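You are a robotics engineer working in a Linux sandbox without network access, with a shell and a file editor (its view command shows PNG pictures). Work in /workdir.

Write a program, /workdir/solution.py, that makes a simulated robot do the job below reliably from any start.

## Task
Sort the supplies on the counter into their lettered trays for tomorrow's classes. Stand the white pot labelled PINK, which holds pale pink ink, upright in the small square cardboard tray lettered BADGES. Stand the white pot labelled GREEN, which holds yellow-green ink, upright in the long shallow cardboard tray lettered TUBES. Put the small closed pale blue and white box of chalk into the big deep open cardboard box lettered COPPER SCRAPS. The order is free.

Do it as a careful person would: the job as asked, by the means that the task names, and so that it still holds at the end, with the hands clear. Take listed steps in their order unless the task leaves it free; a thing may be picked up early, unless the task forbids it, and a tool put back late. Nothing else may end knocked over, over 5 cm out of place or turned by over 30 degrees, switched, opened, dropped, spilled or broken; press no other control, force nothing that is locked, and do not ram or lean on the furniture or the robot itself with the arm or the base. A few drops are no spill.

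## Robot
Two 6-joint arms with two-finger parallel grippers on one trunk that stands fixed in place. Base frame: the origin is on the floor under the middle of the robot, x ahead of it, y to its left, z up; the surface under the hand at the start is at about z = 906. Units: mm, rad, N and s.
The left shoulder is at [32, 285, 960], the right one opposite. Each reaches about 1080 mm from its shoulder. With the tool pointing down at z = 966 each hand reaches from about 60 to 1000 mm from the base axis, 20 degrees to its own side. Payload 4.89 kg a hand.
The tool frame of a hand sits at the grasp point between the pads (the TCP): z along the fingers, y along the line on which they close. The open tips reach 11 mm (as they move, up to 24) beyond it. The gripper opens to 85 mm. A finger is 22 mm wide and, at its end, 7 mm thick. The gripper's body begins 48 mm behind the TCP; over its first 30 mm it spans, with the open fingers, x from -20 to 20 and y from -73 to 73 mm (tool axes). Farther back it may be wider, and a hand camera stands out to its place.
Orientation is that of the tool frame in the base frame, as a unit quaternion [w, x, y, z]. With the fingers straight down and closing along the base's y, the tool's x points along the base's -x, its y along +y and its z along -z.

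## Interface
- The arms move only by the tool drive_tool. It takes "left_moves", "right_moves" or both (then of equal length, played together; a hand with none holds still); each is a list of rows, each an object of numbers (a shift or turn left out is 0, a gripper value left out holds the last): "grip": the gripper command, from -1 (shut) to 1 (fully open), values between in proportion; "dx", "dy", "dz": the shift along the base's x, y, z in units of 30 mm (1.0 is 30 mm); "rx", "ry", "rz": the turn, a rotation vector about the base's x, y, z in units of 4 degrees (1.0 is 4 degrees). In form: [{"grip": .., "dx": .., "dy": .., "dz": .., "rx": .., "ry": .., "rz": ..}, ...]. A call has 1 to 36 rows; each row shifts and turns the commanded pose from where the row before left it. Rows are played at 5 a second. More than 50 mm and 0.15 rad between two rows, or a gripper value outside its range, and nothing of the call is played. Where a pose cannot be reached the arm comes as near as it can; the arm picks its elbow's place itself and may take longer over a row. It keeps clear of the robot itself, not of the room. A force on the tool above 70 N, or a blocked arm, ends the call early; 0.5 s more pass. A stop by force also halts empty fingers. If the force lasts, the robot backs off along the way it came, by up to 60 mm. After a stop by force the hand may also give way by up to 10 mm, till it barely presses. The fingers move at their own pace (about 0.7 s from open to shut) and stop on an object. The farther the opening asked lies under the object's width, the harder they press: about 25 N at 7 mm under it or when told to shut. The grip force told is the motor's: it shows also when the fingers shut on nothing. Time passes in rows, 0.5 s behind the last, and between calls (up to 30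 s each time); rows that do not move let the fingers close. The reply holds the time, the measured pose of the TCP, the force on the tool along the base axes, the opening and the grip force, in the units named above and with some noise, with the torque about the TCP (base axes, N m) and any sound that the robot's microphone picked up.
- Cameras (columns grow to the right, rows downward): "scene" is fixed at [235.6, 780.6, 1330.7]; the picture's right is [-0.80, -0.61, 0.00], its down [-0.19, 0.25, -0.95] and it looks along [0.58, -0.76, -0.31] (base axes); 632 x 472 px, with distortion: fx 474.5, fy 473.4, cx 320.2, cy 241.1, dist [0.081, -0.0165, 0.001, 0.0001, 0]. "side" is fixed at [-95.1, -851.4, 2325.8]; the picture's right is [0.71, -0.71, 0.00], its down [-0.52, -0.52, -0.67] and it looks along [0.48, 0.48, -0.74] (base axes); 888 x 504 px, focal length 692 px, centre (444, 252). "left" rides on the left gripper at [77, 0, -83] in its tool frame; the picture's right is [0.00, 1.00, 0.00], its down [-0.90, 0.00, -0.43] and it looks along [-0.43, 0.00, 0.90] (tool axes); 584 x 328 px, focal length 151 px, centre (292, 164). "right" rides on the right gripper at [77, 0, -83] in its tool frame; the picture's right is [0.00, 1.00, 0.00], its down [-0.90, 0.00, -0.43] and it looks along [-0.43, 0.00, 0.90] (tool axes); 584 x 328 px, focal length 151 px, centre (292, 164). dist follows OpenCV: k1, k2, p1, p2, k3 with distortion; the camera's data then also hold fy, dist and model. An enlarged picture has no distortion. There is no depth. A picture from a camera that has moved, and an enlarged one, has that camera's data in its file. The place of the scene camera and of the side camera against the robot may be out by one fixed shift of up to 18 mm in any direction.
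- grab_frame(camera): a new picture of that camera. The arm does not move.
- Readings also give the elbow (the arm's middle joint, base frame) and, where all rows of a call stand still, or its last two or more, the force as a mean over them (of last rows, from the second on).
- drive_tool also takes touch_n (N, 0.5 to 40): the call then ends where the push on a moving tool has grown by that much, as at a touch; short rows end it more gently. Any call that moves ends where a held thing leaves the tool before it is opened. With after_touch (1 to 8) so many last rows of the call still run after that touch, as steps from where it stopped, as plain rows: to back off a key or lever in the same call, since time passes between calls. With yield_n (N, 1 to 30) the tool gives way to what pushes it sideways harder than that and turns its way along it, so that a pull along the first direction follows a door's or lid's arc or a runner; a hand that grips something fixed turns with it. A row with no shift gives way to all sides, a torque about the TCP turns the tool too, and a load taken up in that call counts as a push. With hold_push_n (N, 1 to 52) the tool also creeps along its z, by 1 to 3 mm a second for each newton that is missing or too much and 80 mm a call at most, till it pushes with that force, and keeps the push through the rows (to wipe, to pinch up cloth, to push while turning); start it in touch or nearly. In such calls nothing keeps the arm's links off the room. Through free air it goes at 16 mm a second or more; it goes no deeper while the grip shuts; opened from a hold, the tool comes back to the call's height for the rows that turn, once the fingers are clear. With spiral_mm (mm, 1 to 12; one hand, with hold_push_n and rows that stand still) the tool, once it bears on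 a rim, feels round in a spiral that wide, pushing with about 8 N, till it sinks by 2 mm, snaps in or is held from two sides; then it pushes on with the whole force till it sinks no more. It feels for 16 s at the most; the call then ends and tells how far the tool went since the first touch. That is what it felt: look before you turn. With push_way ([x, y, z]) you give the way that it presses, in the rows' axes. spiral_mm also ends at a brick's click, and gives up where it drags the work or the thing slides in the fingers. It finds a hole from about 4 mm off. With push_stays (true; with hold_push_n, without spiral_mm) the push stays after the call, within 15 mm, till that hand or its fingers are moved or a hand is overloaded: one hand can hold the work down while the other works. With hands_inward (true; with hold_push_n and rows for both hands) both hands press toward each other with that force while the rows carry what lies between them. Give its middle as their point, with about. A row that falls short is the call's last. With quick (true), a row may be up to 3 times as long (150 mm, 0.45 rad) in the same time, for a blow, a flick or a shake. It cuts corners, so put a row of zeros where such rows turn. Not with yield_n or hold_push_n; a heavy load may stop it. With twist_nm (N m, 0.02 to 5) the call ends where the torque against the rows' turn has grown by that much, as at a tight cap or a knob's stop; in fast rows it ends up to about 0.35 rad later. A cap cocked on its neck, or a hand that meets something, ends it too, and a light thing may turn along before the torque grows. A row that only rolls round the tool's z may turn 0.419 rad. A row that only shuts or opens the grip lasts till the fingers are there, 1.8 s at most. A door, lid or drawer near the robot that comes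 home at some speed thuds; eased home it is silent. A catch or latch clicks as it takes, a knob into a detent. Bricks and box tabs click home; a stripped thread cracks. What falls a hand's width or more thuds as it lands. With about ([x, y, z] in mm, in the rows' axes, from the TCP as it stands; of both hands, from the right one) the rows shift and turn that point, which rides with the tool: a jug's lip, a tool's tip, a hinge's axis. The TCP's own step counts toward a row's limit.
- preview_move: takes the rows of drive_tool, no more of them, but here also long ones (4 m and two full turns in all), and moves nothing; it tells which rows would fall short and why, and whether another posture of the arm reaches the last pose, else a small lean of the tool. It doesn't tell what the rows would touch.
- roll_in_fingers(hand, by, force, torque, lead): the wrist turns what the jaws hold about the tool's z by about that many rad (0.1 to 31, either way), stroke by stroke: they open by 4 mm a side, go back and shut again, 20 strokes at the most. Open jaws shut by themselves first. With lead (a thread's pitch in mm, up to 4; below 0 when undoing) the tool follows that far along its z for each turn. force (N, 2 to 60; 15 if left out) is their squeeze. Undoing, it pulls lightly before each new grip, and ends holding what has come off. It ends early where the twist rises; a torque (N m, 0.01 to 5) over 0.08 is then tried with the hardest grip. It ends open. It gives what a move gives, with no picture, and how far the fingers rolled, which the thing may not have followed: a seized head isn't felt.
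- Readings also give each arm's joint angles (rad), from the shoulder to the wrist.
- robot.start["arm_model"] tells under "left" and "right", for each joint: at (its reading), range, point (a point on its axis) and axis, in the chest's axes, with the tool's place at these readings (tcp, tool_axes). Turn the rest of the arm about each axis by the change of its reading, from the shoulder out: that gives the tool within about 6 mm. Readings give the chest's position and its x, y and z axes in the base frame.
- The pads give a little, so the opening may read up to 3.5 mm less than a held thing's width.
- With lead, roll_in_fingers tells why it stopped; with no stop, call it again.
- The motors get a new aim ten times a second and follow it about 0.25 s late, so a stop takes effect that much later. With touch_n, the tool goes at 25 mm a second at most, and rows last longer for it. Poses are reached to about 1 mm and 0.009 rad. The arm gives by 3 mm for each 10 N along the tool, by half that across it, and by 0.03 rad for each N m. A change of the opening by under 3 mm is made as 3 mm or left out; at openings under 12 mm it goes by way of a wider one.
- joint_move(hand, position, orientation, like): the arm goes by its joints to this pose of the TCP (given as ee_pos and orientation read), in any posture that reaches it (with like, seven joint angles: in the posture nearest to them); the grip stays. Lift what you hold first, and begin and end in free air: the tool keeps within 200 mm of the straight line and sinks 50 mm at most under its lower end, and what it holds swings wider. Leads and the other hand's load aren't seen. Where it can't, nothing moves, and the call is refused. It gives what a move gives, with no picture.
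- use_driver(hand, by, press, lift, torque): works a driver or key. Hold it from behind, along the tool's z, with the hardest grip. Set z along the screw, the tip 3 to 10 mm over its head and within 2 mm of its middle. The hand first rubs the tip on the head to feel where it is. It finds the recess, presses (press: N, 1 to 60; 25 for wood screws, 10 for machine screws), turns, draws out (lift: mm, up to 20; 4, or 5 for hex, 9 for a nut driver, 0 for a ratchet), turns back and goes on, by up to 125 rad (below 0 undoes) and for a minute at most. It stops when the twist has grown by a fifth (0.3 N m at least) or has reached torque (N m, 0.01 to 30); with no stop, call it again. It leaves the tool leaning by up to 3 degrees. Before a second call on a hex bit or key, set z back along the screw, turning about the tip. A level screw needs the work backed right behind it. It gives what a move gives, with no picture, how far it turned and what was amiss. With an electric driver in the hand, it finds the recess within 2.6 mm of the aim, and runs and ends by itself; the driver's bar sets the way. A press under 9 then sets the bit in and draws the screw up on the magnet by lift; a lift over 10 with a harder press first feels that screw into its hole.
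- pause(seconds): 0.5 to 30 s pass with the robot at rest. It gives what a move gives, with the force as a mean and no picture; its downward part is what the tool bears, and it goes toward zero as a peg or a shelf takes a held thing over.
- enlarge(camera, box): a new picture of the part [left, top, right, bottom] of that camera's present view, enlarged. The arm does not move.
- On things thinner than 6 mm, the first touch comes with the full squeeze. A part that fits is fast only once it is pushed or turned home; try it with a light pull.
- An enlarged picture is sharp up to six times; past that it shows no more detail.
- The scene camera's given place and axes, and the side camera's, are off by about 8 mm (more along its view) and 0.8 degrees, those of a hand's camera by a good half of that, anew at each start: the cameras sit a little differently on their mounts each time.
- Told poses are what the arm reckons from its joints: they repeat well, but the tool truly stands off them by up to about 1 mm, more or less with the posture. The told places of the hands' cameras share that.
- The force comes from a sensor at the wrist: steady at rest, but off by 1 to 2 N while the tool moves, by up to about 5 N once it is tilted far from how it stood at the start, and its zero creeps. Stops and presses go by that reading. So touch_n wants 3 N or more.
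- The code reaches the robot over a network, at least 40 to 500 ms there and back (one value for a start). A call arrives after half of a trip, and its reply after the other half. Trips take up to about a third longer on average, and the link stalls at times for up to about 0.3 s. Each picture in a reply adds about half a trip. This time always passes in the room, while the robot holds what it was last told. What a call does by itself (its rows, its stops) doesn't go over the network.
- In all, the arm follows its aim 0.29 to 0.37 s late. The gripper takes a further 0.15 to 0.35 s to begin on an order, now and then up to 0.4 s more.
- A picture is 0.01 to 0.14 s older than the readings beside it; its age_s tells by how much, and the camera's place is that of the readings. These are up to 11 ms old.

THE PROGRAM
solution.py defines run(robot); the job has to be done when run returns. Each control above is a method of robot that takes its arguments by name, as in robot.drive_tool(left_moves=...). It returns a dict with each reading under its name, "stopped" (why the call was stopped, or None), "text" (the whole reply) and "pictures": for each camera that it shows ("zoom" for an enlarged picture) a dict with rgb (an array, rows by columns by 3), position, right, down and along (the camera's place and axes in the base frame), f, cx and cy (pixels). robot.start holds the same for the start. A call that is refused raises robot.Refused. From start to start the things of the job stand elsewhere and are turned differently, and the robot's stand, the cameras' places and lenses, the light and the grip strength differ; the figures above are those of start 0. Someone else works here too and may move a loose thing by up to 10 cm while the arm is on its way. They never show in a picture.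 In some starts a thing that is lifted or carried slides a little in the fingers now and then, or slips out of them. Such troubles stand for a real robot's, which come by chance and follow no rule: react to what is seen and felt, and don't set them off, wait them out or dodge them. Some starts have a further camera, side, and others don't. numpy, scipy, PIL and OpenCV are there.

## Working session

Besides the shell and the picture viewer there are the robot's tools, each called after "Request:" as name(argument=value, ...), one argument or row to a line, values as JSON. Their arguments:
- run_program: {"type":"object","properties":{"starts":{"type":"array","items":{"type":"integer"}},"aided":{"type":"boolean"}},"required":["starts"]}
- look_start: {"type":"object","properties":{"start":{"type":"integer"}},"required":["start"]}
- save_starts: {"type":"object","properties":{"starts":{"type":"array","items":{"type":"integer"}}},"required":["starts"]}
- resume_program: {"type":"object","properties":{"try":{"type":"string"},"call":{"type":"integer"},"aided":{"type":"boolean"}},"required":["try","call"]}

Start 0 reads:
time: 0.0
left_ee_pos: [528.1, 187.4, 1159.9]
left_orientation: [0.0, 0.001, 1.0, 0.0]
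left_ft_force: [0.0, 0.0, 0.0]
left_wrist_torque: [0.0, 0.0, 0.0]
left_opening: 85.1
left_grasp_force: 0.1
left_joint angles: [0.201, 0.031, 0.0, 1.496, 1.527, 1.571, 0.201]
left_elbow: [72.2, 410.0, 1385.0]
right_ee_pos: [657.0, -326.6, 1095.6]
right_orientation: [-0.001, 0.0, 1.0, 0.0]
right_ft_force: [0.0, 0.0, 0.0]
right_wrist_torque: [0.0, 0.0, 0.0]
right_opening: 85.1
right_grasp_force: 0.0
right_joint angles: [-0.068, 0.236, 0.0, 1.426, 1.66, 1.573, -0.068]
right_elbow: [158.9, -419.8, 1373.0]
chest position: [-0.1, 0.1, 959.9]
chest axes: [[1.0, -0.0004, 0.0], [0.0004, 1.0, 0.0], [0.0, 0.0, 1.0]]
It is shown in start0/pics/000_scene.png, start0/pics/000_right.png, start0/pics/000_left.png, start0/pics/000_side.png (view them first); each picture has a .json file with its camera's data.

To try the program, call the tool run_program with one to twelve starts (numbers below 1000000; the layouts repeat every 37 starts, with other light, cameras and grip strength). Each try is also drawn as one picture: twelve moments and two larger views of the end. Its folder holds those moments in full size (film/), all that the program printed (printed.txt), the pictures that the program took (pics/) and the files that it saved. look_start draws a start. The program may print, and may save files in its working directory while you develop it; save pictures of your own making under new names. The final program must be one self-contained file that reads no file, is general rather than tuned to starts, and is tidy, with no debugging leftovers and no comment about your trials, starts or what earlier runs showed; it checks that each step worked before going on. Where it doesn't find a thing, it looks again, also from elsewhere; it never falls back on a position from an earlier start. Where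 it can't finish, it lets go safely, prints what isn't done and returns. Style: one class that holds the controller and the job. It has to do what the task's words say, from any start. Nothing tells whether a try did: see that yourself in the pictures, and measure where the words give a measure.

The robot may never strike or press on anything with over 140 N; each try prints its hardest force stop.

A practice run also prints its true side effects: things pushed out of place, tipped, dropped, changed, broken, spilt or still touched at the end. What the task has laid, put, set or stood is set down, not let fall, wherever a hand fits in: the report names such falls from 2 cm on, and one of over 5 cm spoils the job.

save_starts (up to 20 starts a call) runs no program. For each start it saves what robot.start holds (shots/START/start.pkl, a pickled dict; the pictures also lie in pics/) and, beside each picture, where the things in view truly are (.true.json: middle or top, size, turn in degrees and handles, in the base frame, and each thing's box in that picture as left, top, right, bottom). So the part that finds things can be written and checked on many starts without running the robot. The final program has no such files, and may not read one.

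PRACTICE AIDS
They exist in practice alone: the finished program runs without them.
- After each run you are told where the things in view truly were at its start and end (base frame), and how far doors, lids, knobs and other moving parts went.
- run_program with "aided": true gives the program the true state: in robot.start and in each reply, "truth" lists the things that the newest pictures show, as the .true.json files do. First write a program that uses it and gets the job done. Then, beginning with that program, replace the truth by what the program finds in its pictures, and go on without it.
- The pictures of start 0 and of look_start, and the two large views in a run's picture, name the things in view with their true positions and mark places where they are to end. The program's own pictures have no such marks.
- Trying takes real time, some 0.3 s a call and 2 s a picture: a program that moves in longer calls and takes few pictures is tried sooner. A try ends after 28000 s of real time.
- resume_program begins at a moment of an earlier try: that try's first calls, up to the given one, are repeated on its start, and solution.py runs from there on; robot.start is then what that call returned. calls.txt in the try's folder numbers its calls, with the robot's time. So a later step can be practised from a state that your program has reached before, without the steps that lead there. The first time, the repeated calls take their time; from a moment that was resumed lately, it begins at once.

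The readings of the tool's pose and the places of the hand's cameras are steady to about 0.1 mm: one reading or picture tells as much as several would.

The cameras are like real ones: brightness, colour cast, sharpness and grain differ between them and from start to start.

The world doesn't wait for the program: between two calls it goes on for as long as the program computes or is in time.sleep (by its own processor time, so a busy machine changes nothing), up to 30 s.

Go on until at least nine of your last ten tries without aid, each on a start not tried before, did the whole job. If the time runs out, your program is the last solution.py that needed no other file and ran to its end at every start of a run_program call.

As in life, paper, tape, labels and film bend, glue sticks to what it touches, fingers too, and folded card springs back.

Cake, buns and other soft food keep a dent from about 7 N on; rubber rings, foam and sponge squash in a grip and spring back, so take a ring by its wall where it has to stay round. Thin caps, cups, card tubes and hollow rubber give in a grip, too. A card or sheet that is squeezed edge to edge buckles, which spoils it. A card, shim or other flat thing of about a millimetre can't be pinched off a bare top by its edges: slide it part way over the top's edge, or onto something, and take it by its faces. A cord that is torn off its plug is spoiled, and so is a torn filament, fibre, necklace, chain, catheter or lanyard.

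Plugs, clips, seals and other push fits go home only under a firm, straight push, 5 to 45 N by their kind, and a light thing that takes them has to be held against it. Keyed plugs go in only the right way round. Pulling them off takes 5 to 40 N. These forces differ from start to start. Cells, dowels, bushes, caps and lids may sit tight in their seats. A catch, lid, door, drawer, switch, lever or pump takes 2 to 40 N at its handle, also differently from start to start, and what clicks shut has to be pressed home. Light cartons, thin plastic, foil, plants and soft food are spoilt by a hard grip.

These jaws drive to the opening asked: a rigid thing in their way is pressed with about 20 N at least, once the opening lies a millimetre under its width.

```bash
cd /workdir; ls -laR . | head -50; for f in start0/pics/*.json; do echo $f; cat $f; echo; done; nproc; free -g; python3 -V; pip list 2>/dev/null
```

```text
.:
total 16
drwxr-xr-x  4 agent agent 4096 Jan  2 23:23 .
drwxr-xr-x 22 root  root  4096 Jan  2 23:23 ..
drwxr-xr-x  2 agent agent 4096 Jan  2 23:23 pics
drwxr-xr-x  3 agent agent 4096 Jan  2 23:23 start0

./pics:
total 8
drwxr-xr-x 2 agent agent 4096 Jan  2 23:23 .
drwxr-xr-x 4 agent agent 4096 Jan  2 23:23 ..

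./start0:
total 12
drwxr-xr-x 3 agent agent 4096 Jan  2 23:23 .
drwxr-xr-x 4 agent agent 4096 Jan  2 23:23 ..
drwxr-xr-x 2 agent agent 4096 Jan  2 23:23 pics

./start0/pics:
total 1708
drwxr-xr-x 2 agent agent   4096 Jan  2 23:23 .
drwxr-xr-x 3 agent agent   4096 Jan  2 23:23 ..
-rw-r--r-- 1 agent agent    195 Jan  1  1970 000_left.json
-rw-r--r-- 1 agent agent 263622 Jan  1  1970 000_left.png
-rw-r--r-- 1 agent agent    196 Jan  1  1970 000_right.json
-rw-r--r-- 1 agent agent 301536 Jan  1  1970 000_right.png
-rw-r--r-- 1 agent agent    272 Jan  1  1970 000_scene.json
-rw-r--r-- 1 agent agent 396709 Jan  1  1970 000_scene.png
-rw-r--r-- 1 agent agent    197 Jan  1  1970 000_side.json
-rw-r--r-- 1 agent agent 755288 Jan  1  1970 000_side.png
start0/pics/000_left.json
{"position": [452.4, 185.9, 1242.6], "right": [0.0022, 1.0, -0.0016], "down": [0.9029, -0.0013, 0.4298], "along": [0.4298, -0.0023, -0.9029], "f": 151.1, "cx": 292.0, "cy": 164.0, "age_s": 0.026}
start0/pics/000_right.json
{"position": [580.5, -327.4, 1178.5], "right": [0.0018, 1.0, -0.0019], "down": [0.9034, -0.0008, 0.4288], "along": [0.4288, -0.0025, -0.9034], "f": 151.1, "cx": 292.0, "cy": 164.0, "age_s": 0.041}
start0/pics/000_scene.json
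{"position": [235.6, 780.6, 1330.7], "right": [-0.7952, -0.6064, 0.0], "down": [-0.1874, 0.2457, -0.9511], "along": [0.5767, -0.7563, -0.309], "f": 474.5, "cx": 320.2, "cy": 241.1, "fy": 473.4, "dist": [0.081, -0.0165, 0.001, 0.0001, 0], "model": "radial", "age_s": 0.039}
start0/pics/000_side.json
{"position": [-95.1, -851.4, 2325.8], "right": [0.7065, -0.7077, 0.0], "down": [-0.5226, -0.5218, -0.6742], "along": [0.4771, 0.4764, -0.7385], "f": 692.4, "cx": 444.0, "cy": 252.0, "age_s": 0.027}
2
               total        used        free      shared  buff/cache   available
Mem:               3           0           3           0           0           3
Swap:              0           0           0
Python 3.13.15
```

View /workdir/start0/pics/000_scene.png

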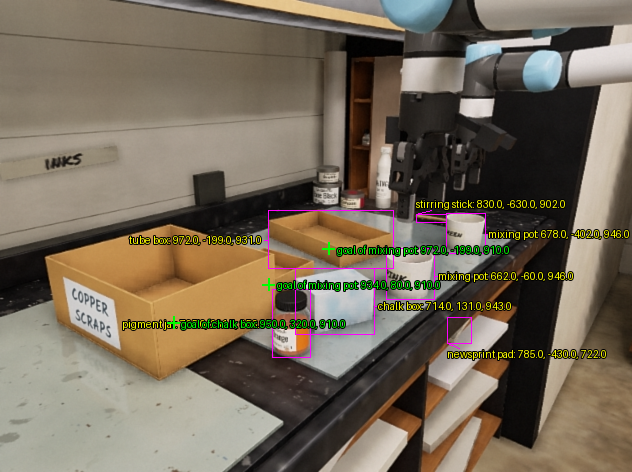

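View /workdir/start0/pics/000_right.png

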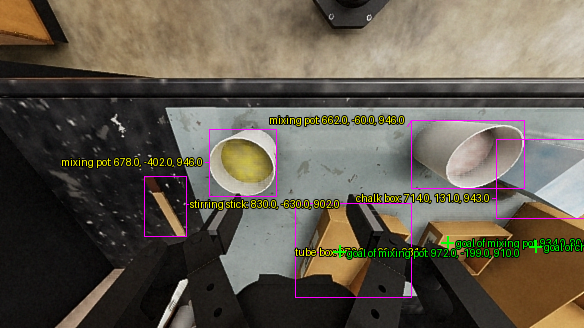

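View /workdir/start0/pics/000_left.png

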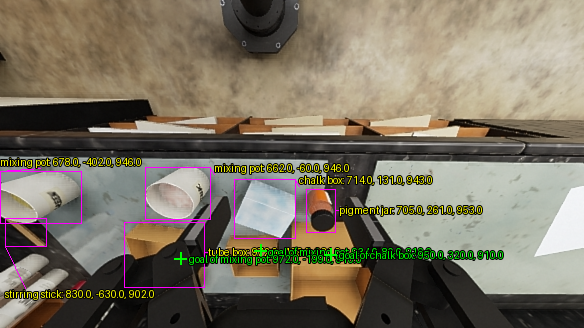

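View /workdir/start0/pics/000_side.png

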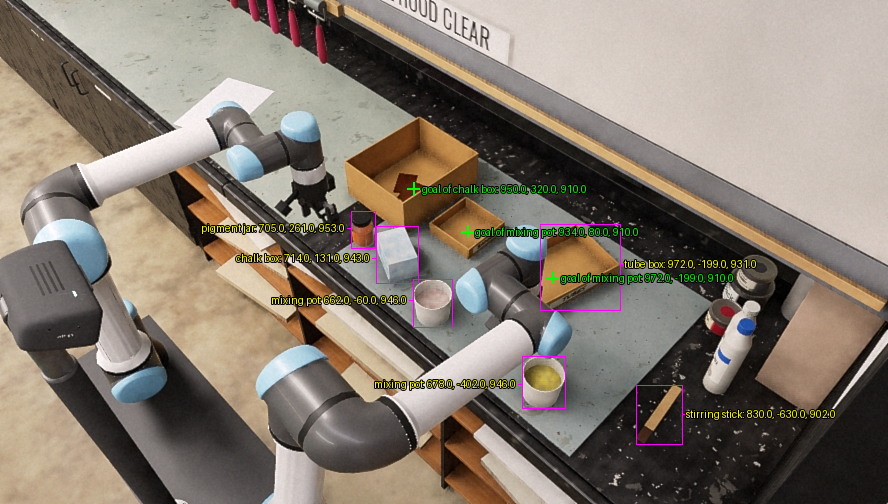

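Request:
save_starts(
  starts=[0,1,2,3,4,5,6,7,8,9,10,11,12,13,14,15,16,17,18,19],
)

```text
shots/0: start.pkl, pics/000_scene.true.json, pics/000_right.true.json, pics/000_left.true.json, pics/000_side.true.json
shots/1: start.pkl, pics/000_scene.true.json, pics/000_right.true.json, pics/000_left.true.json, pics/000_side.true.json
shots/2: start.pkl, pics/000_scene.true.json, pics/000_right.true.json, pics/000_left.true.json, pics/000_side.true.json
shots/3: start.pkl, pics/000_scene.true.json, pics/000_right.true.json, pics/000_left.true.json, pics/000_side.true.json
shots/4: start.pkl, pics/000_scene.true.json, pics/000_right.true.json, pics/000_left.true.json, pics/000_side.true.json
shots/5: start.pkl, pics/000_scene.true.json, pics/000_right.true.json, pics/000_left.true.json, pics/000_side.true.json
shots/6: start.pkl, pics/000_scene.true.json, pics/000_right.true.json, pics/000_left.true.json, pics/000_side.true.json
shots/7: start.pkl, pics/000_scene.true.json, pics/000_right.true.json, pics/000_left.true.json, pics/000_side.true.json
shots/8: start.pkl, pics/000_scene.true.json, pics/000_right.true.json, pics/000_left.true.json, pics/000_side.true.json
shots/9: start.pkl, pics/000_scene.true.json, pics/000_right.true.json, pics/000_left.true.json, pics/000_side.true.json
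shots/10: start.pkl, pics/000_scene.true.json, pics/000_right.true.json, pics/000_left.true.json, pics/000_side.true.json
shots/11: start.pkl, pics/000_scene.true.json, pics/000_right.true.json, pics/000_left.true.json, pics/000_side.true.json
shots/12: start.pkl, pics/000_scene.true.json, pics/000_right.true.json, pics/000_left.true.json, pics/000_side.true.json
shots/13: start.pkl, pics/000_scene.true.json, pics/000_right.true.json, pics/000_left.true.json, pics/000_side.true.json
shots/14: start.pkl, pics/000_scene.true.json, pics/000_right.true.json, pics/000_left.true.json, pics/000_side.true.json
shots/15: start.pkl, pics/000_scene.true.json, pics/000_right.true.json, pics/000_left.true.json, pics/000_side.true.json
shots/16: start.pkl, pics/000_scene.true.json, pics/000_right.true.json, pics/000_left.true.json, pics/000_side.true.json
shots/17: start.pkl, pics/000_scene.true.json, pics/000_right.true.json, pics/000_left.true.json, pics/000_side.true.json
shots/18: start.pkl, pics/000_scene.true.json, pics/000_right.true.json, pics/000_left.true.json, pics/000_side.true.json
shots/19: start.pkl, pics/000_scene.true.json, pics/000_right.true.json, pics/000_left.true.json, pics/000_side.true.json
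```

```bash
cd /workdir; ls shots/0 shots/0/pics; for f in shots/0/pics/*.true.json; do echo $f; cat $f; echo; done; python3 -c "
import pickle
d=pickle.load(open('shots/0/start.pkl','rb'))
for k,v in d.items():
    if k=='pictures':
        for c,p in v.items(): print(c,{a:(b if a!='rgb' else b.shape) for a,b in p.items()})
    else: print(k,':',v)
import numpy,scipy,cv2,PIL
print(numpy.__version__,scipy.__version__,cv2.__version__,PIL.__version__)
"; python3 -c "import torch" ; python3 -c "import sklearn"; python3 -c "import matplotlib"; which gcc g++ cc
```

```text
shots/0:
pics
start.pkl

shots/0/pics:
000_left.json
000_left.png
000_left.true.json
000_right.json
000_right.png
000_right.true.json
000_scene.json
000_scene.png
000_scene.true.json
000_side.json
000_side.png
000_side.true.json
shots/0/pics/000_left.true.json
{"time_s": 0.0, "things": [{"name": "mixing pot", "centre": [662.0, -60.0, 946.0], "size": [96.0, 94.0, 80.0], "yaw": 168.0, "tilt": 0, "foot_top_z": [906.0, 986.0], "box": [145, 167, 210, 219]}, {"name": "badge box", "top": [934.0, 80.0, 910.0], "size": [130.0, 130.0], "yaw": 1.0}, {"name": "mixing pot", "centre": [678.0, -402.0, 946.0], "size": [96.0, 94.0, 80.0], "yaw": 158.0, "tilt": 0, "foot_top_z": [906.0, 986.0], "box": [0, 171, 81, 223]}, {"name": "tube box", "top": [972.0, -199.0, 910.0], "size": [280.0, 160.0], "yaw": -13.0}, {"name": "chalk box", "centre": [714.0, 131.0, 943.0], "size": [120.0, 80.0, 75.0], "yaw": 65.0, "tilt": 0, "foot_top_z": [906.0, 981.0], "box": [234, 179, 295, 238]}, {"name": "small cardboard box", "top": [950.0, 320.0, 910.0], "size": [280.0, 230.0], "yaw": 180.0}, {"name": "pigment jar", "centre": [705.0, 261.0, 953.0], "size": [60.0, 60.0, 95.0], "yaw": 180.0, "tilt": 0, "foot_top_z": [906.0, 1001.0], "box": [306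, 189, 335, 232]}, {"name": "tube box", "centre": [972.0, -199.0, 931.0], "size": [300.0, 180.0, 50.0], "yaw": -13.0, "tilt": 0, "foot_top_z": [906.0, 956.0], "box": [124, 222, 204, 287]}, {"name": "stirring stick", "centre": [830.0, -630.0, 902.0], "size": [180.0, 22.0, 5.0], "yaw": -175.0, "tilt": 0, "foot_top_z": [900.0, 905.0], "box": [5, 218, 46, 246]}, {"name": "newsprint pad", "centre": [785.0, -430.0, 722.0], "size": [420.0, 300.0, 12.0], "yaw": -84.0, "tilt": 0, "foot_top_z": [716.0, 728.0]}]}
shots/0/pics/000_right.true.json
{"time_s": 0.0, "things": [{"name": "mixing pot", "centre": [662.0, -60.0, 946.0], "size": [96.0, 94.0, 80.0], "yaw": 168.0, "tilt": 0, "foot_top_z": [906.0, 986.0], "box": [411, 120, 524, 188]}, {"name": "badge box", "top": [934.0, 80.0, 910.0], "size": [130.0, 130.0], "yaw": 1.0}, {"name": "mixing pot", "centre": [678.0, -402.0, 946.0], "size": [96.0, 94.0, 80.0], "yaw": 158.0, "tilt": 0, "foot_top_z": [906.0, 986.0], "box": [209, 129, 276, 196]}, {"name": "tube box", "top": [972.0, -199.0, 910.0], "size": [280.0, 160.0], "yaw": -13.0}, {"name": "chalk box", "centre": [714.0, 131.0, 943.0], "size": [120.0, 80.0, 75.0], "yaw": 65.0, "tilt": 0, "foot_top_z": [906.0, 981.0], "box": [496, 139, 584, 218]}, {"name": "small cardboard box", "top": [950.0, 320.0, 910.0], "size": [280.0, 230.0], "yaw": 180.0}, {"name": "pigment jar", "centre": [705.0, 261.0, 953.0], "size": [60.0, 60.0, 95.0], "yaw": 180.0, "tilt": 0, "foot_top_z": [906.0, 1001.0]}, {"name": "tube box", "centre": [972.0, -199.0, 931.0], "size": [300.0, 180.0, 50.0], "yaw": -13.0, "tilt": 0, "foot_top_z": [906.0, 956.0], "box": [295, 203, 411, 297]}, {"name": "stirring stick", "centre": [830.0, -630.0, 902.0], "size": [180.0, 22.0, 5.0], "yaw": -175.0, "tilt": 0, "foot_top_z": [900.0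, 905.0], "box": [144, 176, 186, 236]}, {"name": "newsprint pad", "centre": [785.0, -430.0, 722.0], "size": [420.0, 300.0, 12.0], "yaw": -84.0, "tilt": 0, "foot_top_z": [716.0, 728.0]}]}
shots/0/pics/000_scene.true.json
{"time_s": 0.0, "things": [{"name": "mixing pot", "centre": [662.0, -60.0, 946.0], "size": [96.0, 94.0, 80.0], "yaw": 168.0, "tilt": 0, "foot_top_z": [906.0, 986.0], "box": [386, 248, 434, 299]}, {"name": "badge box", "top": [934.0, 80.0, 910.0], "size": [130.0, 130.0], "yaw": 1.0}, {"name": "mixing pot", "centre": [678.0, -402.0, 946.0], "size": [96.0, 94.0, 80.0], "yaw": 158.0, "tilt": 0, "foot_top_z": [906.0, 986.0], "box": [446, 213, 485, 253]}, {"name": "tube box", "top": [972.0, -199.0, 910.0], "size": [280.0, 160.0], "yaw": -13.0}, {"name": "chalk box", "centre": [714.0, 131.0, 943.0], "size": [120.0, 80.0, 75.0], "yaw": 65.0, "tilt": 0, "foot_top_z": [906.0, 981.0], "box": [295, 268, 374, 334]}, {"name": "small cardboard box", "top": [950.0, 320.0, 910.0], "size": [280.0, 230.0], "yaw": 180.0}, {"name": "pigment jar", "centre": [705.0, 261.0, 953.0], "size": [60.0, 60.0, 95.0], "yaw": 180.0, "tilt": 0, "foot_top_z": [906.0, 1001.0], "box": [272, 289, 310, 357]}, {"name": "tube box", "centre": [972.0, -199.0, 931.0], "size": [300.0, 180.0, 50.0], "yaw": -13.0, "tilt": 0, "foot_top_z": [906.0, 956.0], "box": [268, 210, 393, 268]}, {"name": "stirring stick", "centre": [830.0, -630.0, 902.0], "size": [180.0, 22.0, 5.0], "yaw": -175.0, "tilt": 0, "foot_top_z": [900.0, 905.0], "box": [416, 214, 446, 222]}, {"name": "newsprint pad", "centre": [785.0, -430.0, 722.0], "size": [420.0, 300.0, 12.0], "yaw": -84.0, "tilt": 0, "foot_top_z": [716.0, 728.0], "box": [447, 317, 471, 343]}]}
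shots/0/pics/000_side.true.json
{"time_s": 0.0, "things": [{"name": "mixing pot", "centre": [662.0, -60.0, 946.0], "size": [96.0, 94.0, 80.0], "yaw": 168.0, "tilt": 0, "foot_top_z": [906.0, 986.0], "box": [413, 279, 452, 327]}, {"name": "badge box", "top": [934.0, 80.0, 910.0], "size": [130.0, 130.0], "yaw": 1.0}, {"name": "mixing pot", "centre": [678.0, -402.0, 946.0], "size": [96.0, 94.0, 80.0], "yaw": 158.0, "tilt": 0, "foot_top_z": [906.0, 986.0], "box": [522, 356, 565, 408]}, {"name": "tube box", "top": [972.0, -199.0, 910.0], "size": [280.0, 160.0], "yaw": -13.0}, {"name": "chalk box", "centre": [714.0, 131.0, 943.0], "size": [120.0, 80.0, 75.0], "yaw": 65.0, "tilt": 0, "foot_top_z": [906.0, 981.0], "box": [376, 226, 418, 283]}, {"name": "small cardboard box", "top": [950.0, 320.0, 910.0], "size": [280.0, 230.0], "yaw": 180.0}, {"name": "pigment jar", "centre": [705.0, 261.0, 953.0], "size": [60.0, 60.0, 95.0], "yaw": 180.0, "tilt": 0, "foot_top_z": [906.0, 1001.0], "box": [351, 211, 375, 248]}, {"name": "tube box", "centre": [972.0, -199.0, 931.0], "size": [300.0, 180.0, 50.0], "yaw": -13.0, "tilt": 0, "foot_top_z": [906.0, 956.0], "box": [540, 224, 620, 310]}, {"name": "stirring stick", "centre": [830.0, -630.0, 902.0], "size": [180.0, 22.0, 5.0], "yaw": -175.0, "tilt": 0, "foot_top_z": [900.0, 905.0], "box": [636, 385, 682, 444]}, {"name": "newsprint pad", "centre": [785.0, -430.0, 722.0], "size": [420.0, 300.0, 12.0], "yaw": -84.0, "tilt": 0, "foot_top_z": [716.0, 728.0]}]}
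stopped : None
text : time: 0.0
left_ee_pos: [528.1, 187.4, 1159.9]
left_orientation: [0.0, 0.001, 1.0, 0.0]
left_ft_force: [0.0, 0.0, 0.0]
left_wrist_torque: [0.0, 0.0, 0.0]
left_opening: 85.1
left_grasp_force: 0.1
left_joint angles: [0.201, 0.031, 0.0, 1.496, 1.527, 1.571, 0.201]
left_elbow: [72.2, 410.0, 1385.0]
right_ee_pos: [657.0, -326.6, 1095.6]
right_orientation: [-0.001, 0.0, 1.0, 0.0]
right_ft_force: [0.0, 0.0, 0.0]
right_wrist_torque: [0.0, 0.0, 0.0]
right_opening: 85.1
right_grasp_force: 0.0
right_joint angles: [-0.068, 0.236, 0.0, 1.426, 1.66, 1.573, -0.068]
right_elbow: [158.9, -419.8, 1373.0]
chest position: [-0.1, 0.1, 959.9]
chest axes: [[1.0, -0.0004, 0.0], [0.0004, 1.0, 0.0], [0.0, 0.0, 1.0]]
time : 0.0
left_ee_pos : [528.1, 187.4, 1159.9]
left_orientation : [0.0, 0.001, 1.0, 0.0]
left_ft_force : [0.0, 0.0, 0.0]
left_wrist_torque : [0.0, 0.0, 0.0]
left_opening : 85.1
left_grasp_force : 0.1
left_joint angles : [0.201, 0.031, 0.0, 1.496, 1.527, 1.571, 0.201]
left_elbow : [72.2, 410.0, 1385.0]
right_ee_pos : [657.0, -326.6, 1095.6]
right_orientation : [-0.001, 0.0, 1.0, 0.0]
right_ft_force : [0.0, 0.0, 0.0]
right_wrist_torque : [0.0, 0.0, 0.0]
right_opening : 85.1
right_grasp_force : 0.0
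right_joint angles : [-0.068, 0.236, 0.0, 1.426, 1.66, 1.573, -0.068]
right_elbow : [158.9, -419.8, 1373.0]
chest position : [-0.1, 0.1, 959.9]
chest axes : [[1.0, -0.0004, 0.0], [0.0004, 1.0, 0.0], [0.0, 0.0, 1.0]]
scene {'position': array([ 235.6,  780.6, 1330.7]), 'right': array([-0.7952, -0.6064,  0.    ]), 'down': array([-0.1874,  0.2457, -0.9511]), 'along': array([ 0.5767, -0.7563, -0.309 ]), 'f': 474.5, 'cx': 320.2, 'cy': 241.1, 'fy': 473.4, 'dist': array([ 0.081 , -0.0165,  0.001 ,  0.0001,  0.    ]), 'model': 'radial', 'age_s': 0.039, 'rgb': (472, 632, 3)}
right {'position': array([ 580.5, -327.4, 1178.5]), 'right': array([ 0.0018,  1.    , -0.0019]), 'down': array([ 9.034e-01, -8.000e-04,  4.288e-01]), 'along': array([ 0.4288, -0.0025, -0.9034]), 'f': 151.1, 'cx': 292.0, 'cy': 164.0, 'age_s': 0.041, 'rgb': (328, 584, 3)}
left {'position': array([ 452.4,  185.9, 1242.6]), 'right': array([ 0.0022,  1.    , -0.0016]), 'down': array([ 0.9029, -0.0013,  0.4298]), 'along': array([ 0.4298, -0.0023, -0.9029]), 'f': 151.1, 'cx': 292.0, 'cy': 164.0, 'age_s': 0.026, 'rgb': (328, 584, 3)}
side {'position': array([ -95.1, -851.4, 2325.8]), 'right': array([ 0.7065, -0.7077,  0.    ]), 'down': array([-0.5226, -0.5218, -0.6742]), 'along': array([ 0.4771,  0.4764, -0.7385]), 'f': 692.4, 'cx': 444.0, 'cy': 252.0, 'age_s': 0.027, 'rgb': (504, 888, 3)}
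arm_model : {'left': {'at': [0.20106, 0.03142, 0.0, 1.49557, 1.52699, 1.57062, 0.20036], 'range': [[-2.96706, 2.96706], [-1.65806, 1.95477], [0.0, 0.0], [0.03491, 2.86234], [-1.15192, 4.76475], [-2.96706, 2.96706], [-3.05433, 3.05433]], 'point': [[60.0, 420.0, 0.0], [32.4, 284.8, 0.0], [32.4, 284.8, 0.0], [71.7, 410.5, 424.8], [455.4, 332.3, 442.0], [430.1, 207.8, 442.0], [528.1, 187.8, 342.0]], 'axis': [[0.0, 0.0, -1.0], [0.1997, 0.9799, 0.0], [0.0, 0.0, 0.0], [0.1997, 0.9799, 0.0], [-0.1997, -0.9799, 0.0], [0.9799, -0.1997, 0.0], [0.0001, 0.0002, 1.0]], 'slides': [False, False, False, False, False, False, False], 'tcp': [528.1, 187.8, 199.9], 'tool_axes': [[-1.0, 0.0006, 0.0001], [0.0006, 1.0, -0.0002], [-0.0001, -0.0002, -1.0]]}, 'right': {'at': [-0.06737, 0.23614, 0.0, 1.42506, 1.65981, 1.57167, -0.0672], 'range': [[-2.96706, 2.96706], [-1.65806, 1.95477], [0.0, 0.0], [0.03491, 2.86234], [-1.15192, 4.76475], [-2.96706, 2.96706], [-3.05433, 3.05433]], 'point': [[60.0, -420.0, 0.0], [69.3, -282.3, 0.0], [69.3, -282.3, 0.0], [159.7, -419.7, 413.2], [549.2, -446.0, 377.8], [557.7, -319.3, 377.8], [657.4, -326.1, 277.7]], 'axis': [[0.0, 0.0, 1.0], [0.0673, 0.9977, 0.0], [0.0, 0.0, 0.0], [0.0673, 0.9977, 0.0], [-0.0673, -0.9977, 0.0], [-0.9977, 0.0673, 0.0014], [-0.0014, -0.0008, -1.0]], 'slides': [False, False, False, False, False, False, False], 'tcp': [657.2, -326.2, 135.6], 'tool_axes': [[-1.0, 0.0002, 0.0014], [0.0002, 1.0, -0.0008], [-0.0014, -0.0008, -1.0]]}}
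2.3.5 1.16.1 4.12.0 12.3.0Traceback (most recent call last):
  File "<string>", line 1, in <module>
    import torch
ModuleNotFoundError: No module named 'torch'
Traceback (most recent call last):
  File "<string>", line 1, in <module>
    import sklearn
ModuleNotFoundError: No module named 'sklearn'
Traceback (most recent call last):
  File "<string>", line 1, in <module>
    import matplotlib
ModuleNotFoundError: No module named 'matplotlib'
which: no gcc in (/usr/local/sbin:/usr/local/bin:/usr/sbin:/usr/bin:/sbin:/bin)
which: no g++ in (/usr/local/sbin:/usr/local/bin:/usr/sbin:/usr/bin:/sbin:/bin)
which: no cc in (/usr/local/sbin:/usr/local/bin:/usr/sbin:/usr/bin:/sbin:/bin)
```

```bash
cd /workdir; mkdir -p dev; cat > dev/summ.py <<'E'
import pickle,json,glob,sys
for s in sorted(int(p.split('/')[1]) for p in glob.glob('shots/*')):
    d=pickle.load(open(f'shots/{s}/start.pkl','rb'))
    print('==',s,'L',d['left_ee_pos'],d['left_orientation'],'R',d['right_ee_pos'],d['right_orientation'],'chest',d['chest position'],{c:(p['rgb'].shape[:2],p['f']) for c,p in d['pictures'].items()})
    print('   scene',d['pictures']['scene']['position'],d['pictures']['scene']['along'],'side',d['pictures'].get('side',{}).get('position'))
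    seen=[]
    for f in glob.glob(f'shots/{s}/pics/*.true.json'):
        for t in json.load(open(f))['things']:
            t.pop('box',None)
            if t not in seen: seen.append(t)
    for t in seen: print('   ',t['name'],t.get('centre'),t.get('top'),t['size'],t['yaw'],t.get('foot_top_z'))
E
python3 dev/summ.py
```

```text
== 0 L [528.1, 187.4, 1159.9] [0.0, 0.001, 1.0, 0.0] R [657.0, -326.6, 1095.6] [-0.001, 0.0, 1.0, 0.0] chest [-0.1, 0.1, 959.9] {'scene': ((472, 632), 474.5), 'right': ((328, 584), 151.1), 'left': ((328, 584), 151.1), 'side': ((504, 888), 692.4)}
   scene [ 235.6  780.6 1330.7] [ 0.5767 -0.7563 -0.309 ] side [ -95.1 -851.4 2325.8]
    mixing pot [662.0, -60.0, 946.0] None [96.0, 94.0, 80.0] 168.0 [906.0, 986.0]
    badge box None [934.0, 80.0, 910.0] [130.0, 130.0] 1.0 None
    mixing pot [678.0, -402.0, 946.0] None [96.0, 94.0, 80.0] 158.0 [906.0, 986.0]
    tube box None [972.0, -199.0, 910.0] [280.0, 160.0] -13.0 None
    chalk box [714.0, 131.0, 943.0] None [120.0, 80.0, 75.0] 65.0 [906.0, 981.0]
    small cardboard box None [950.0, 320.0, 910.0] [280.0, 230.0] 180.0 None
    pigment jar [705.0, 261.0, 953.0] None [60.0, 60.0, 95.0] 180.0 [906.0, 1001.0]
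    tube box [972.0, -199.0, 931.0] None [300.0, 180.0, 50.0] -13.0 [906.0, 956.0]
    stirring stick [830.0, -630.0, 902.0] None [180.0, 22.0, 5.0] -175.0 [900.0, 905.0]
    newsprint pad [785.0, -430.0, 722.0] None [420.0, 300.0, 12.0] -84.0 [716.0, 728.0]
== 1 L [521.2, 207.7, 1170.8] [0.001, 0.0, 1.0, 0.001] R [492.2, -267.4, 1166.7] [0.0, 0.001, 1.0, 0.0] chest [-0.0, -0.1, 960.2] {'scene': ((472, 632), 631.2), 'right': ((328, 584), 151.1), 'left': ((328, 584), 151.1), 'side': ((504, 888), 588.6)}
   scene [ 184.8 -806.9 1343.3] [ 0.5883  0.7325 -0.3424] side [ 604.7  532.9 1845. ]
    mixing pot [697.0, -182.0, 946.0] None [96.0, 94.0, 80.0] 131.0 [906.0, 986.0]
    badge box None [914.0, 32.0, 910.0] [130.0, 130.0] 6.0 None
    mixing pot [671.0, -378.0, 946.0] None [96.0, 94.0, 80.0] 3.0 [906.0, 986.0]
    tube box None [948.0, -333.0, 910.0] [280.0, 160.0] -132.0 None
    chalk box [743.0, 46.0, 943.0] None [120.0, 80.0, 75.0] 30.0 [906.0, 981.0]
    small cardboard box None [950.0, 270.0, 910.0] [280.0, 230.0] 180.0 None
    pigment jar [705.0, 211.0, 953.0] None [60.0, 60.0, 95.0] 180.0 [906.0, 1001.0]
== 2 L [536.6, 161.6, 1141.4] [-0.001, 0.001, 1.0, 0.0] R [506.5, -240.5, 1161.7] [0.0, 0.001, 1.0, 0.0] chest [0.1, -0.0, 960.1] {'scene': ((472, 632), 538.6), 'right': ((328, 584), 151.1), 'left': ((328, 584), 151.1), 'side': ((504, 888), 462.9)}
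   scene [ 240.4  695.2 1415.6] [ 0.5638 -0.7255 -0.3948] side [1242.   750.1 1535.9]
    mixing pot [724.0, -202.0, 946.0] None [96.0, 94.0, 80.0] -101.0 [906.0, 986.0]
    badge box None [924.0, 33.0, 910.0] [130.0, 130.0] 85.0 None
    mixing pot [729.0, -432.0, 946.0] None [96.0, 94.0, 80.0] -60.0 [906.0, 986.0]
    tube box None [1029.0, -313.0, 910.0] [280.0, 160.0] 161.0 None
    chalk box [753.0, -65.0, 943.0] None [120.0, 80.0, 75.0] 151.0 [906.0, 981.0]
    small cardboard box None [1000.0, 320.0, 910.0] [280.0, 230.0] 180.0 None
    pigment jar [755.0, 261.0, 953.0] None [60.0, 60.0, 95.0] 180.0 [906.0, 1001.0]
== 3 L [517.8, 214.8, 1109.7] [0.0, 0.001, 1.0, 0.0] R [515.9, -218.6, 1205.4] [0.0, 0.0, 1.0, 0.0] chest [0.0, 0.0, 959.9] {'scene': ((472, 632), 617.5), 'right': ((328, 584), 151.1), 'left': ((328, 584), 151.1), 'side': ((504, 888), 612.1)}
   scene [ 223.9 -739.4 1362. ] [ 0.5789  0.7198 -0.3831] side [ 410.6  513.2 1841.7]
    mixing pot [687.0, 11.0, 946.0] None [96.0, 94.0, 80.0] -112.0 [906.0, 986.0]
    badge box None [885.0, 37.0, 910.0] [130.0, 130.0] 93.0 None
    mixing pot [716.0, -371.0, 946.0] None [96.0, 94.0, 80.0] 41.0 [906.0, 986.0]
    tube box None [988.0, -316.0, 910.0] [280.0, 160.0] -172.0 None
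    chalk box [647.0, 156.0, 943.0] None [120.0, 80.0, 75.0] 9.0 [906.0, 981.0]
    small cardboard box None [950.0, 370.0, 910.0] [280.0, 230.0] 180.0 None
    pigment jar [705.0, 311.0, 953.0] None [60.0, 60.0, 95.0] 180.0 [906.0, 1001.0]
== 4 L [533.5, 172.7, 1096.5] [0.0, 0.002, 1.0, 0.001] R [566.2, -324.6, 1177.0] [0.0, 0.001, 1.0, 0.0] chest [0.0, -0.1, 960.2] {'scene': ((472, 632), 585.7), 'right': ((328, 584), 151.1), 'left': ((328, 584), 151.1), 'side': ((504, 888), 485.5)}
   scene [ 124.2 -692.2 1327.5] [ 0.7152  0.6131 -0.3354] side [ 606.3 -740.1 1711.7]
    mixing pot [775.0, -147.0, 946.0] None [96.0, 94.0, 80.0] 160.0 [906.0, 986.0]
    badge box None [886.0, 99.0, 910.0] [130.0, 130.0] -2.0 None
    mixing pot [690.0, -428.0, 946.0] None [96.0, 94.0, 80.0] -173.0 [906.0, 986.0]
    tube box None [1063.0, -322.0, 910.0] [280.0, 160.0] 95.0 None
    chalk box [658.0, 17.0, 943.0] None [120.0, 80.0, 75.0] -147.0 [906.0, 981.0]
    pigment jar [705.0, 261.0, 953.0] None [60.0, 60.0, 95.0] 180.0 [906.0, 1001.0]
    badge box [886.0, 99.0, 926.0] None [150.0, 150.0, 40.0] -2.0 [906.0, 946.0]
== 5 L [534.6, 168.0, 1117.1] [0.0, 0.0, 1.0, 0.0] R [477.5, -294.0, 1132.9] [0.0, 0.0, 1.0, 0.001] chest [0.0, -0.0, 960.0] {'scene': ((472, 632), 521.3), 'right': ((328, 584), 151.1), 'left': ((328, 584), 151.1), 'side': ((504, 888), 481.8)}
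   scene [ 564.7  841.9 1429.8] [ 0.3037 -0.8452 -0.4398] side [ 732.1 -721.1 1741.9]
    mixing pot [696.0, -153.0, 946.0] None [96.0, 94.0, 80.0] 87.0 [906.0, 986.0]
    badge box None [991.0, -21.0, 910.0] [130.0, 130.0] -179.0 None
    mixing pot [772.0, -311.0, 946.0] None [96.0, 94.0, 80.0] -144.0 [906.0, 986.0]
    tube box None [1087.0, -331.0, 910.0] [280.0, 160.0] -103.0 None
    chalk box [648.0, 129.0, 943.0] None [120.0, 80.0, 75.0] -77.0 [906.0, 981.0]
    pigment jar [705.0, 261.0, 953.0] None [60.0, 60.0, 95.0] 180.0 [906.0, 1001.0]
== 6 L [533.7, 171.4, 1165.9] [0.0, 0.0, 1.0, 0.0] R [488.3, -275.0, 1181.2] [0.0, 0.0, 1.0, 0.0] chest [-0.0, 0.0, 959.9] {'scene': ((472, 632), 631.2), 'right': ((328, 584), 151.1), 'left': ((328, 584), 151.1), 'side': ((504, 888), 510.3)}
   scene [  87.5 1005.8 1543.6] [ 0.5811 -0.7215 -0.3767] side [ 583.4 -568.  1877.8]
    mixing pot [805.0, -19.0, 946.0] None [96.0, 94.0, 80.0] -84.0 [906.0, 986.0]
    badge box None [972.0, 10.0, 910.0] [130.0, 130.0] 31.0 None
    mixing pot [759.0, -213.0, 946.0] None [96.0, 94.0, 80.0] -94.0 [906.0, 986.0]
    tube box None [984.0, -346.0, 910.0] [280.0, 160.0] 107.0 None
    chalk box [665.0, 143.0, 943.0] None [120.0, 80.0, 75.0] -60.0 [906.0, 981.0]
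    small cardboard box None [950.0, 320.0, 910.0] [280.0, 230.0] 180.0 None
    pigment jar [705.0, 261.0, 953.0] None [60.0, 60.0, 95.0] 180.0 [906.0, 1001.0]
== 7 L [517.6, 214.2, 1178.5] [-0.001, 0.0, 1.0, 0.0] R [483.3, -284.1, 1139.7] [0.0, 0.0, 1.0, 0.0] chest [-0.0, 0.1, 960.0] {'scene': ((472, 632), 631.2), 'right': ((328, 584), 151.1), 'left': ((328, 584), 151.1), 'side': ((504, 888), 540.2)}
   scene [ 649.9 1213.8 1523.9] [ 0.1395 -0.9047 -0.4026] side [ 596.  -717.8 1664.4]
    mixing pot [689.0, -141.0, 946.0] None [96.0, 94.0, 80.0] -23.0 [906.0, 986.0]
    badge box None [912.0, 29.0, 910.0] [130.0, 130.0] 48.0 None
    mixing pot [771.0, -301.0, 946.0] None [96.0, 94.0, 80.0] -133.0 [906.0, 986.0]
    tube box None [1033.0, -283.0, 910.0] [280.0, 160.0] -135.0 None
    chalk box [650.0, -3.0, 943.0] None [120.0, 80.0, 75.0] -170.0 [906.0, 981.0]
    pigment jar [705.0, 261.0, 953.0] None [60.0, 60.0, 95.0] -180.0 [906.0, 1001.0]
== 8 L [467.7, 80.6, 1140.1] [0.001, 0.001, 1.0, -0.001] R [498.1, -256.3, 1134.1] [0.0, 0.001, 1.0, 0.001] chest [-0.2, -0.1, 960.1] {'scene': ((472, 632), 489.2), 'right': ((328, 584), 151.1), 'left': ((328, 584), 151.1), 'side': ((504, 888), 503.1)}
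   scene [ 531.2  121.2 2022.8] [ 0.2469 -0.2381 -0.9393] side [ 352.6 -647.  1799.4]
    mixing pot [655.0, -167.0, 946.0] None [96.0, 94.0, 80.0] -88.0 [906.0, 986.0]
    badge box None [1058.0, -77.0, 910.0] [130.0, 130.0] 153.0 None
    mixing pot [696.0, -509.0, 946.0] None [96.0, 94.0, 80.0] -115.0 [906.0, 986.0]
    tube box None [969.0, -416.0, 910.0] [280.0, 160.0] 154.0 None
    chalk box [724.0, 37.0, 943.0] None [120.0, 80.0, 75.0] 24.0 [906.0, 981.0]
    small cardboard box None [950.0, 270.0, 910.0] [280.0, 230.0] 180.0 None
    pigment jar [705.0, 211.0, 953.0] None [60.0, 60.0, 95.0] 180.0 [906.0, 1001.0]
== 9 L [456.7, 128.1, 1185.0] [0.0, 0.001, 1.0, 0.0] R [630.2, -365.5, 1139.7] [0.001, 0.0, 1.0, -0.002] chest [0.0, 0.1, 960.0] {'scene': ((472, 632), 533.5), 'right': ((328, 584), 151.1), 'left': ((328, 584), 151.1), 'side': ((504, 888), 486.8)}
   scene [ 502.3   50.7 1981.7] [ 0.2428 -0.0562 -0.9685] side [ 683.6 -623.3 1796.9]
    mixing pot [655.0, -65.0, 946.0] None [96.0, 94.0, 80.0] -180.0 [906.0, 986.0]
    badge box None [976.0, 6.0, 910.0] [130.0, 130.0] -63.0 None
    mixing pot [768.0, -193.0, 946.0] None [96.0, 94.0, 80.0] -168.0 [906.0, 986.0]
    tube box None [1045.0, -284.0, 910.0] [280.0, 160.0] 133.0 None
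    chalk box [760.0, 80.0, 943.0] None [120.0, 80.0, 75.0] -137.0 [906.0, 981.0]
    small cardboard box None [950.0, 320.0, 910.0] [280.0, 230.0] 180.0 None
    pigment jar [705.0, 261.0, 953.0] None [60.0, 60.0, 95.0] 180.0 [906.0, 1001.0]
    stirring stick [830.0, -630.0, 902.0] None [180.0, 22.0, 5.0] -175.0 [900.0, 905.0]
== 10 L [461.1, 109.9, 1176.6] [0.0, 0.001, 1.0, 0.0] R [618.4, -399.1, 1134.1] [0.0, 0.0, 1.0, -0.001] chest [-0.1, -0.1, 960.1] {'scene': ((472, 632), 631.2), 'right': ((328, 584), 151.1), 'left': ((328, 584), 151.1), 'side': ((504, 888), 444.8)}
   scene [ -27.6  962.  1470.2] [ 0.6344 -0.7023 -0.3229] side [1123.6  720.5 1627.2]
    mixing pot [678.0, -263.0, 946.0] None [96.0, 94.0, 80.0] 24.0 [906.0, 986.0]
    badge box None [987.0, 68.0, 910.0] [130.0, 130.0] -8.0 None
    mixing pot [757.0, -435.0, 946.0] None [96.0, 94.0, 80.0] 163.0 [906.0, 986.0]
    tube box None [1008.0, -288.0, 910.0] [280.0, 160.0] 119.0 None
    chalk box [814.0, 93.0, 943.0] None [120.0, 80.0, 75.0] 130.0 [906.0, 981.0]
    small cardboard box None [950.0, 320.0, 910.0] [280.0, 230.0] 180.0 None
    pigment jar [705.0, 261.0, 953.0] None [60.0, 60.0, 95.0] 180.0 [906.0, 1001.0]
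    stirring stick [830.0, -630.0, 902.0] None [180.0, 22.0, 5.0] -175.0 [900.0, 905.0]
    newsprint pad [785.0, -430.0, 722.0] None [420.0, 300.0, 12.0] -84.0 [716.0, 728.0]
== 11 L [457.8, 122.5, 1198.1] [0.0, 0.001, 1.0, 0.0] R [487.4, -277.9, 1173.5] [0.0, 0.0, 1.0, 0.0] chest [0.1, -0.2, 960.0] {'scene': ((472, 632), 631.2), 'right': ((328, 584), 151.1), 'left': ((328, 584), 151.1), 'side': ((504, 888), 692.4)}
   scene [  49.  1416.  1717.1] [ 0.4432 -0.807  -0.3902] side [ 463.1 -830.6 2042.5]
    mixing pot [642.0, -188.0, 946.0] None [96.0, 94.0, 80.0] 87.0 [906.0, 986.0]
    badge box None [867.0, 9.0, 910.0] [130.0, 130.0] -12.0 None
    mixing pot [804.0, -371.0, 946.0] None [96.0, 94.0, 80.0] -155.0 [906.0, 986.0]
    tube box None [1039.0, -269.0, 910.0] [280.0, 160.0] 119.0 None
    chalk box [655.0, 164.0, 943.0] None [120.0, 80.0, 75.0] -172.0 [906.0, 981.0]
    pigment jar [705.0, 261.0, 953.0] None [60.0, 60.0, 95.0] -180.0 [906.0, 1001.0]
== 12 L [528.3, 187.2, 1172.0] [0.0, 0.001, 1.0, 0.0] R [508.2, -237.0, 1144.3] [0.0, 0.001, 1.0, 0.0] chest [0.0, 0.2, 959.9] {'scene': ((472, 632), 559.0), 'right': ((328, 584), 151.1), 'left': ((328, 584), 151.1), 'side': ((504, 888), 508.9)}
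   scene [ 207.9  715.6 1417. ] [ 0.5516 -0.7353 -0.3938] side [ 354.  -568.5 1783.4]
    mixing pot [655.0, -137.0, 946.0] None [96.0, 94.0, 80.0] 122.0 [906.0, 986.0]
    badge box None [946.0, 84.0, 910.0] [130.0, 130.0] 84.0 None
    mixing pot [699.0, -414.0, 946.0] None [96.0, 94.0, 80.0] -139.0 [906.0, 986.0]
    tube box None [1001.0, -249.0, 910.0] [280.0, 160.0] 54.0 None
    chalk box [739.0, 65.0, 943.0] None [120.0, 80.0, 75.0] 31.0 [906.0, 981.0]
    small cardboard box None [950.0, 320.0, 910.0] [280.0, 230.0] 180.0 None
    pigment jar [705.0, 261.0, 953.0] None [60.0, 60.0, 95.0] 180.0 [906.0, 1001.0]
== 13 L [536.5, 162.2, 1100.8] [0.0, 0.0, 1.0, 0.0] R [488.1, -276.7, 1139.9] [0.001, 0.0, 1.0, 0.0] chest [-0.0, 0.1, 960.1] {'scene': ((472, 632), 631.2), 'right': ((328, 584), 151.1), 'left': ((328, 584), 151.1), 'side': ((504, 888), 527.1)}
   scene [ 526.3  795.4 1422.1] [ 0.4677 -0.7767 -0.4219] side [ 600.2 -742.8 1732.4]
    mixing pot [732.0, -205.0, 946.0] None [96.0, 94.0, 80.0] 1.0 [906.0, 986.0]
    badge box None [980.0, 11.0, 910.0] [130.0, 130.0] -119.0 None
    mixing pot [856.0, -466.0, 946.0] None [96.0, 94.0, 80.0] -1.0 [906.0, 986.0]
    tube box None [1045.0, -239.0, 910.0] [280.0, 160.0] -11.0 None
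    chalk box [734.0, -18.0, 943.0] None [120.0, 80.0, 75.0] -37.0 [906.0, 981.0]
    small cardboard box None [1000.0, 270.0, 910.0] [280.0, 230.0] 180.0 None
    pigment jar [755.0, 211.0, 953.0] None [60.0, 60.0, 95.0] -180.0 [906.0, 1001.0]
== 14 L [518.8, 212.2, 1162.4] [0.0, 0.0, 1.0, 0.0] R [539.9, -359.3, 1186.2] [0.0, 0.0, 1.0, 0.0] chest [-0.0, -0.0, 960.1] {'scene': ((472, 632), 631.2), 'right': ((328, 584), 151.1), 'left': ((328, 584), 151.1), 'side': ((504, 888), 465.0)}
   scene [   9.3 1005.7 1448. ] [ 0.5951 -0.7429 -0.3065] side [1221.6  717.8 1560.2]
    mixing pot [640.0, -291.0, 946.0] None [96.0, 94.0, 80.0] -171.0 [906.0, 986.0]
    badge box None [920.0, 21.0, 910.0] [130.0, 130.0] 129.0 None
    mixing pot [778.0, -246.0, 946.0] None [96.0, 94.0, 80.0] 142.0 [906.0, 986.0]
    tube box None [1043.0, -318.0, 910.0] [280.0, 160.0] -116.0 None
    chalk box [692.0, 52.0, 943.0] None [120.0, 80.0, 75.0] -9.0 [906.0, 981.0]
    small cardboard box None [950.0, 320.0, 910.0] [280.0, 230.0] 180.0 None
    pigment jar [705.0, 261.0, 953.0] None [60.0, 60.0, 95.0] -180.0 [906.0, 1001.0]
== 15 L [615.7, 256.6, 1099.9] [0.0, 0.0, 1.0, 0.0] R [538.1, -318.5, 1159.1] [0.0, 0.0, 1.0, 0.0] chest [0.1, 0.2, 960.0] {'scene': ((472, 632), 461.3), 'right': ((328, 584), 151.1), 'left': ((328, 584), 151.1), 'side': ((504, 888), 570.5)}
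   scene [1163.5  797.8 1452.7] [-0.3228 -0.7678 -0.5534] side [ 510.6 -476.3 1853.8]
    mixing pot [849.0, -153.0, 946.0] None [96.0, 94.0, 80.0] 10.0 [906.0, 986.0]
    badge box None [922.0, 54.0, 910.0] [130.0, 130.0] -25.0 None
    mixing pot [789.0, -297.0, 946.0] None [96.0, 94.0, 80.0] 131.0 [906.0, 986.0]
    tube box None [1018.0, -415.0, 910.0] [280.0, 160.0] 179.0 None
    chalk box [722.0, 72.0, 943.0] None [120.0, 80.0, 75.0] -27.0 [906.0, 981.0]
    small cardboard box None [950.0, 320.0, 910.0] [280.0, 230.0] 180.0 None
    pigment jar [705.0, 261.0, 953.0] None [60.0, 60.0, 95.0] 180.0 [906.0, 1001.0]
    copper plate [926.0, 296.0, 914.0] None [60.0, 90.0, 2.0] 128.0 [912.0, 916.0]
    small cardboard box [950.0, 320.0, 968.0] None [300.0, 250.0, 125.0] 180.0 [906.0, 1031.0]
    copper plate [935.0, 305.0, 912.0] None [60.0, 90.0, 2.0] 106.0 [910.0, 915.0]
    copper plate [947.0, 349.0, 911.0] None [60.0, 90.0, 2.0] 125.0 [910.0, 912.0]
    badge box [922.0, 54.0, 926.0] None [150.0, 150.0, 40.0] -25.0 [906.0, 946.0]
== 16 L [534.8, 168.1, 1128.0] [0.0, 0.0, 1.0, 0.0] R [521.3, -205.9, 1170.3] [0.0, 0.001, 1.0, 0.0] chest [-0.1, -0.0, 960.1] {'scene': ((472, 632), 507.3), 'right': ((328, 584), 151.1), 'left': ((328, 584), 151.1), 'side': ((504, 888), 501.3)}
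   scene [ 419.1  838.7 1411. ] [ 0.4601 -0.7984 -0.3884] side [ 620.9 -579.4 1814. ]
    mixing pot [748.0, -50.0, 946.0] None [96.0, 94.0, 80.0] 98.0 [906.0, 986.0]
    badge box None [989.0, -17.0, 910.0] [130.0, 130.0] -90.0 None
    mixing pot [732.0, -325.0, 946.0] None [96.0, 94.0, 80.0] 24.0 [906.0, 986.0]
    tube box None [989.0, -324.0, 910.0] [280.0, 160.0] 0.0 None
    chalk box [818.0, 126.0, 943.0] None [120.0, 80.0, 75.0] 15.0 [906.0, 981.0]
    pigment jar [755.0, 261.0, 953.0] None [60.0, 60.0, 95.0] 180.0 [906.0, 1001.0]
== 17 L [456.2, 130.8, 1186.1] [0.0, 0.0, 1.0, 0.0] R [542.7, -275.5, 1140.0] [0.0, -0.001, 1.0, 0.0] chest [-0.1, -0.1, 960.2] {'scene': ((472, 632), 489.6), 'right': ((328, 584), 151.1), 'left': ((328, 584), 151.1), 'side': ((504, 888), 509.0)}
   scene [ 293.   816.6 1360.5] [ 0.5257 -0.7805 -0.3383] side [ 752.  -644.7 1831.6]
    mixing pot [698.0, -40.0, 946.0] None [96.0, 94.0, 80.0] 101.0 [906.0, 986.0]
    badge box None [906.0, 69.0, 910.0] [130.0, 130.0] 96.0 None
    mixing pot [682.0, -395.0, 946.0] None [96.0, 94.0, 80.0] 109.0 [906.0, 986.0]
    tube box None [912.0, -292.0, 910.0] [280.0, 160.0] -81.0 None
    chalk box [655.0, 116.0, 943.0] None [120.0, 80.0, 75.0] 22.0 [906.0, 981.0]
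    pigment jar [705.0, 261.0, 953.0] None [60.0, 60.0, 95.0] 180.0 [906.0, 1001.0]
    tube box [912.0, -292.0, 931.0] None [300.0, 180.0, 50.0] -81.0 [906.0, 956.0]
== 18 L [518.9, 211.3, 1161.1] [0.0, 0.001, 1.0, 0.0] R [536.2, -165.2, 1108.7] [0.001, 0.001, 1.0, 0.0] chest [-0.0, 0.1, 960.1] {'scene': ((472, 632), 517.2), 'right': ((328, 584), 151.1), 'left': ((328, 584), 151.1), 'side': ((504, 888), 520.4)}
   scene [ 486.4  955.9 1376.2] [ 0.3495 -0.8658 -0.3582] side [ 567.2 -648.6 1815.8]
    mixing pot [674.0, -23.0, 946.0] None [96.0, 94.0, 80.0] -129.0 [906.0, 986.0]
    badge box None [881.0, 73.0, 910.0] [130.0, 130.0] -65.0 None
    mixing pot [650.0, -232.0, 946.0] None [96.0, 94.0, 80.0] -108.0 [906.0, 986.0]
    tube box None [936.0, -293.0, 910.0] [280.0, 160.0] -103.0 None
    chalk box [686.0, 211.0, 943.0] None [120.0, 80.0, 75.0] -21.0 [906.0, 981.0]
    pigment jar [705.0, 311.0, 953.0] None [60.0, 60.0, 95.0] 180.0 [906.0, 1001.0]
== 19 L [502.0, 249.3, 1185.0] [0.001, 0.0, 1.0, -0.001] R [523.6, -199.9, 1194.0] [0.0, 0.0, 1.0, 0.0] chest [0.1, 0.0, 960.1] {'scene': ((472, 632), 631.2), 'right': ((328, 584), 151.1), 'left': ((328, 584), 151.1), 'side': ((504, 888), 533.8)}
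   scene [  98.3 -590.4 1409.3] [ 0.7359  0.5643 -0.3742] side [ 717.4 -686.2 1717.8]
    mixing pot [680.0, -81.0, 946.0] None [96.0, 94.0, 80.0] 31.0 [906.0, 986.0]
    badge box None [993.0, 66.0, 910.0] [130.0, 130.0] 163.0 None
    mixing pot [774.0, -312.0, 946.0] None [96.0, 94.0, 80.0] 95.0 [906.0, 986.0]
    tube box None [958.0, -233.0, 910.0] [280.0, 160.0] -97.0 None
    chalk box [793.0, 85.0, 943.0] None [120.0, 80.0, 75.0] 0.0 [906.0, 981.0]
    pigment jar [705.0, 261.0, 953.0] None [60.0, 60.0, 95.0] 180.0 [906.0, 1001.0]
```

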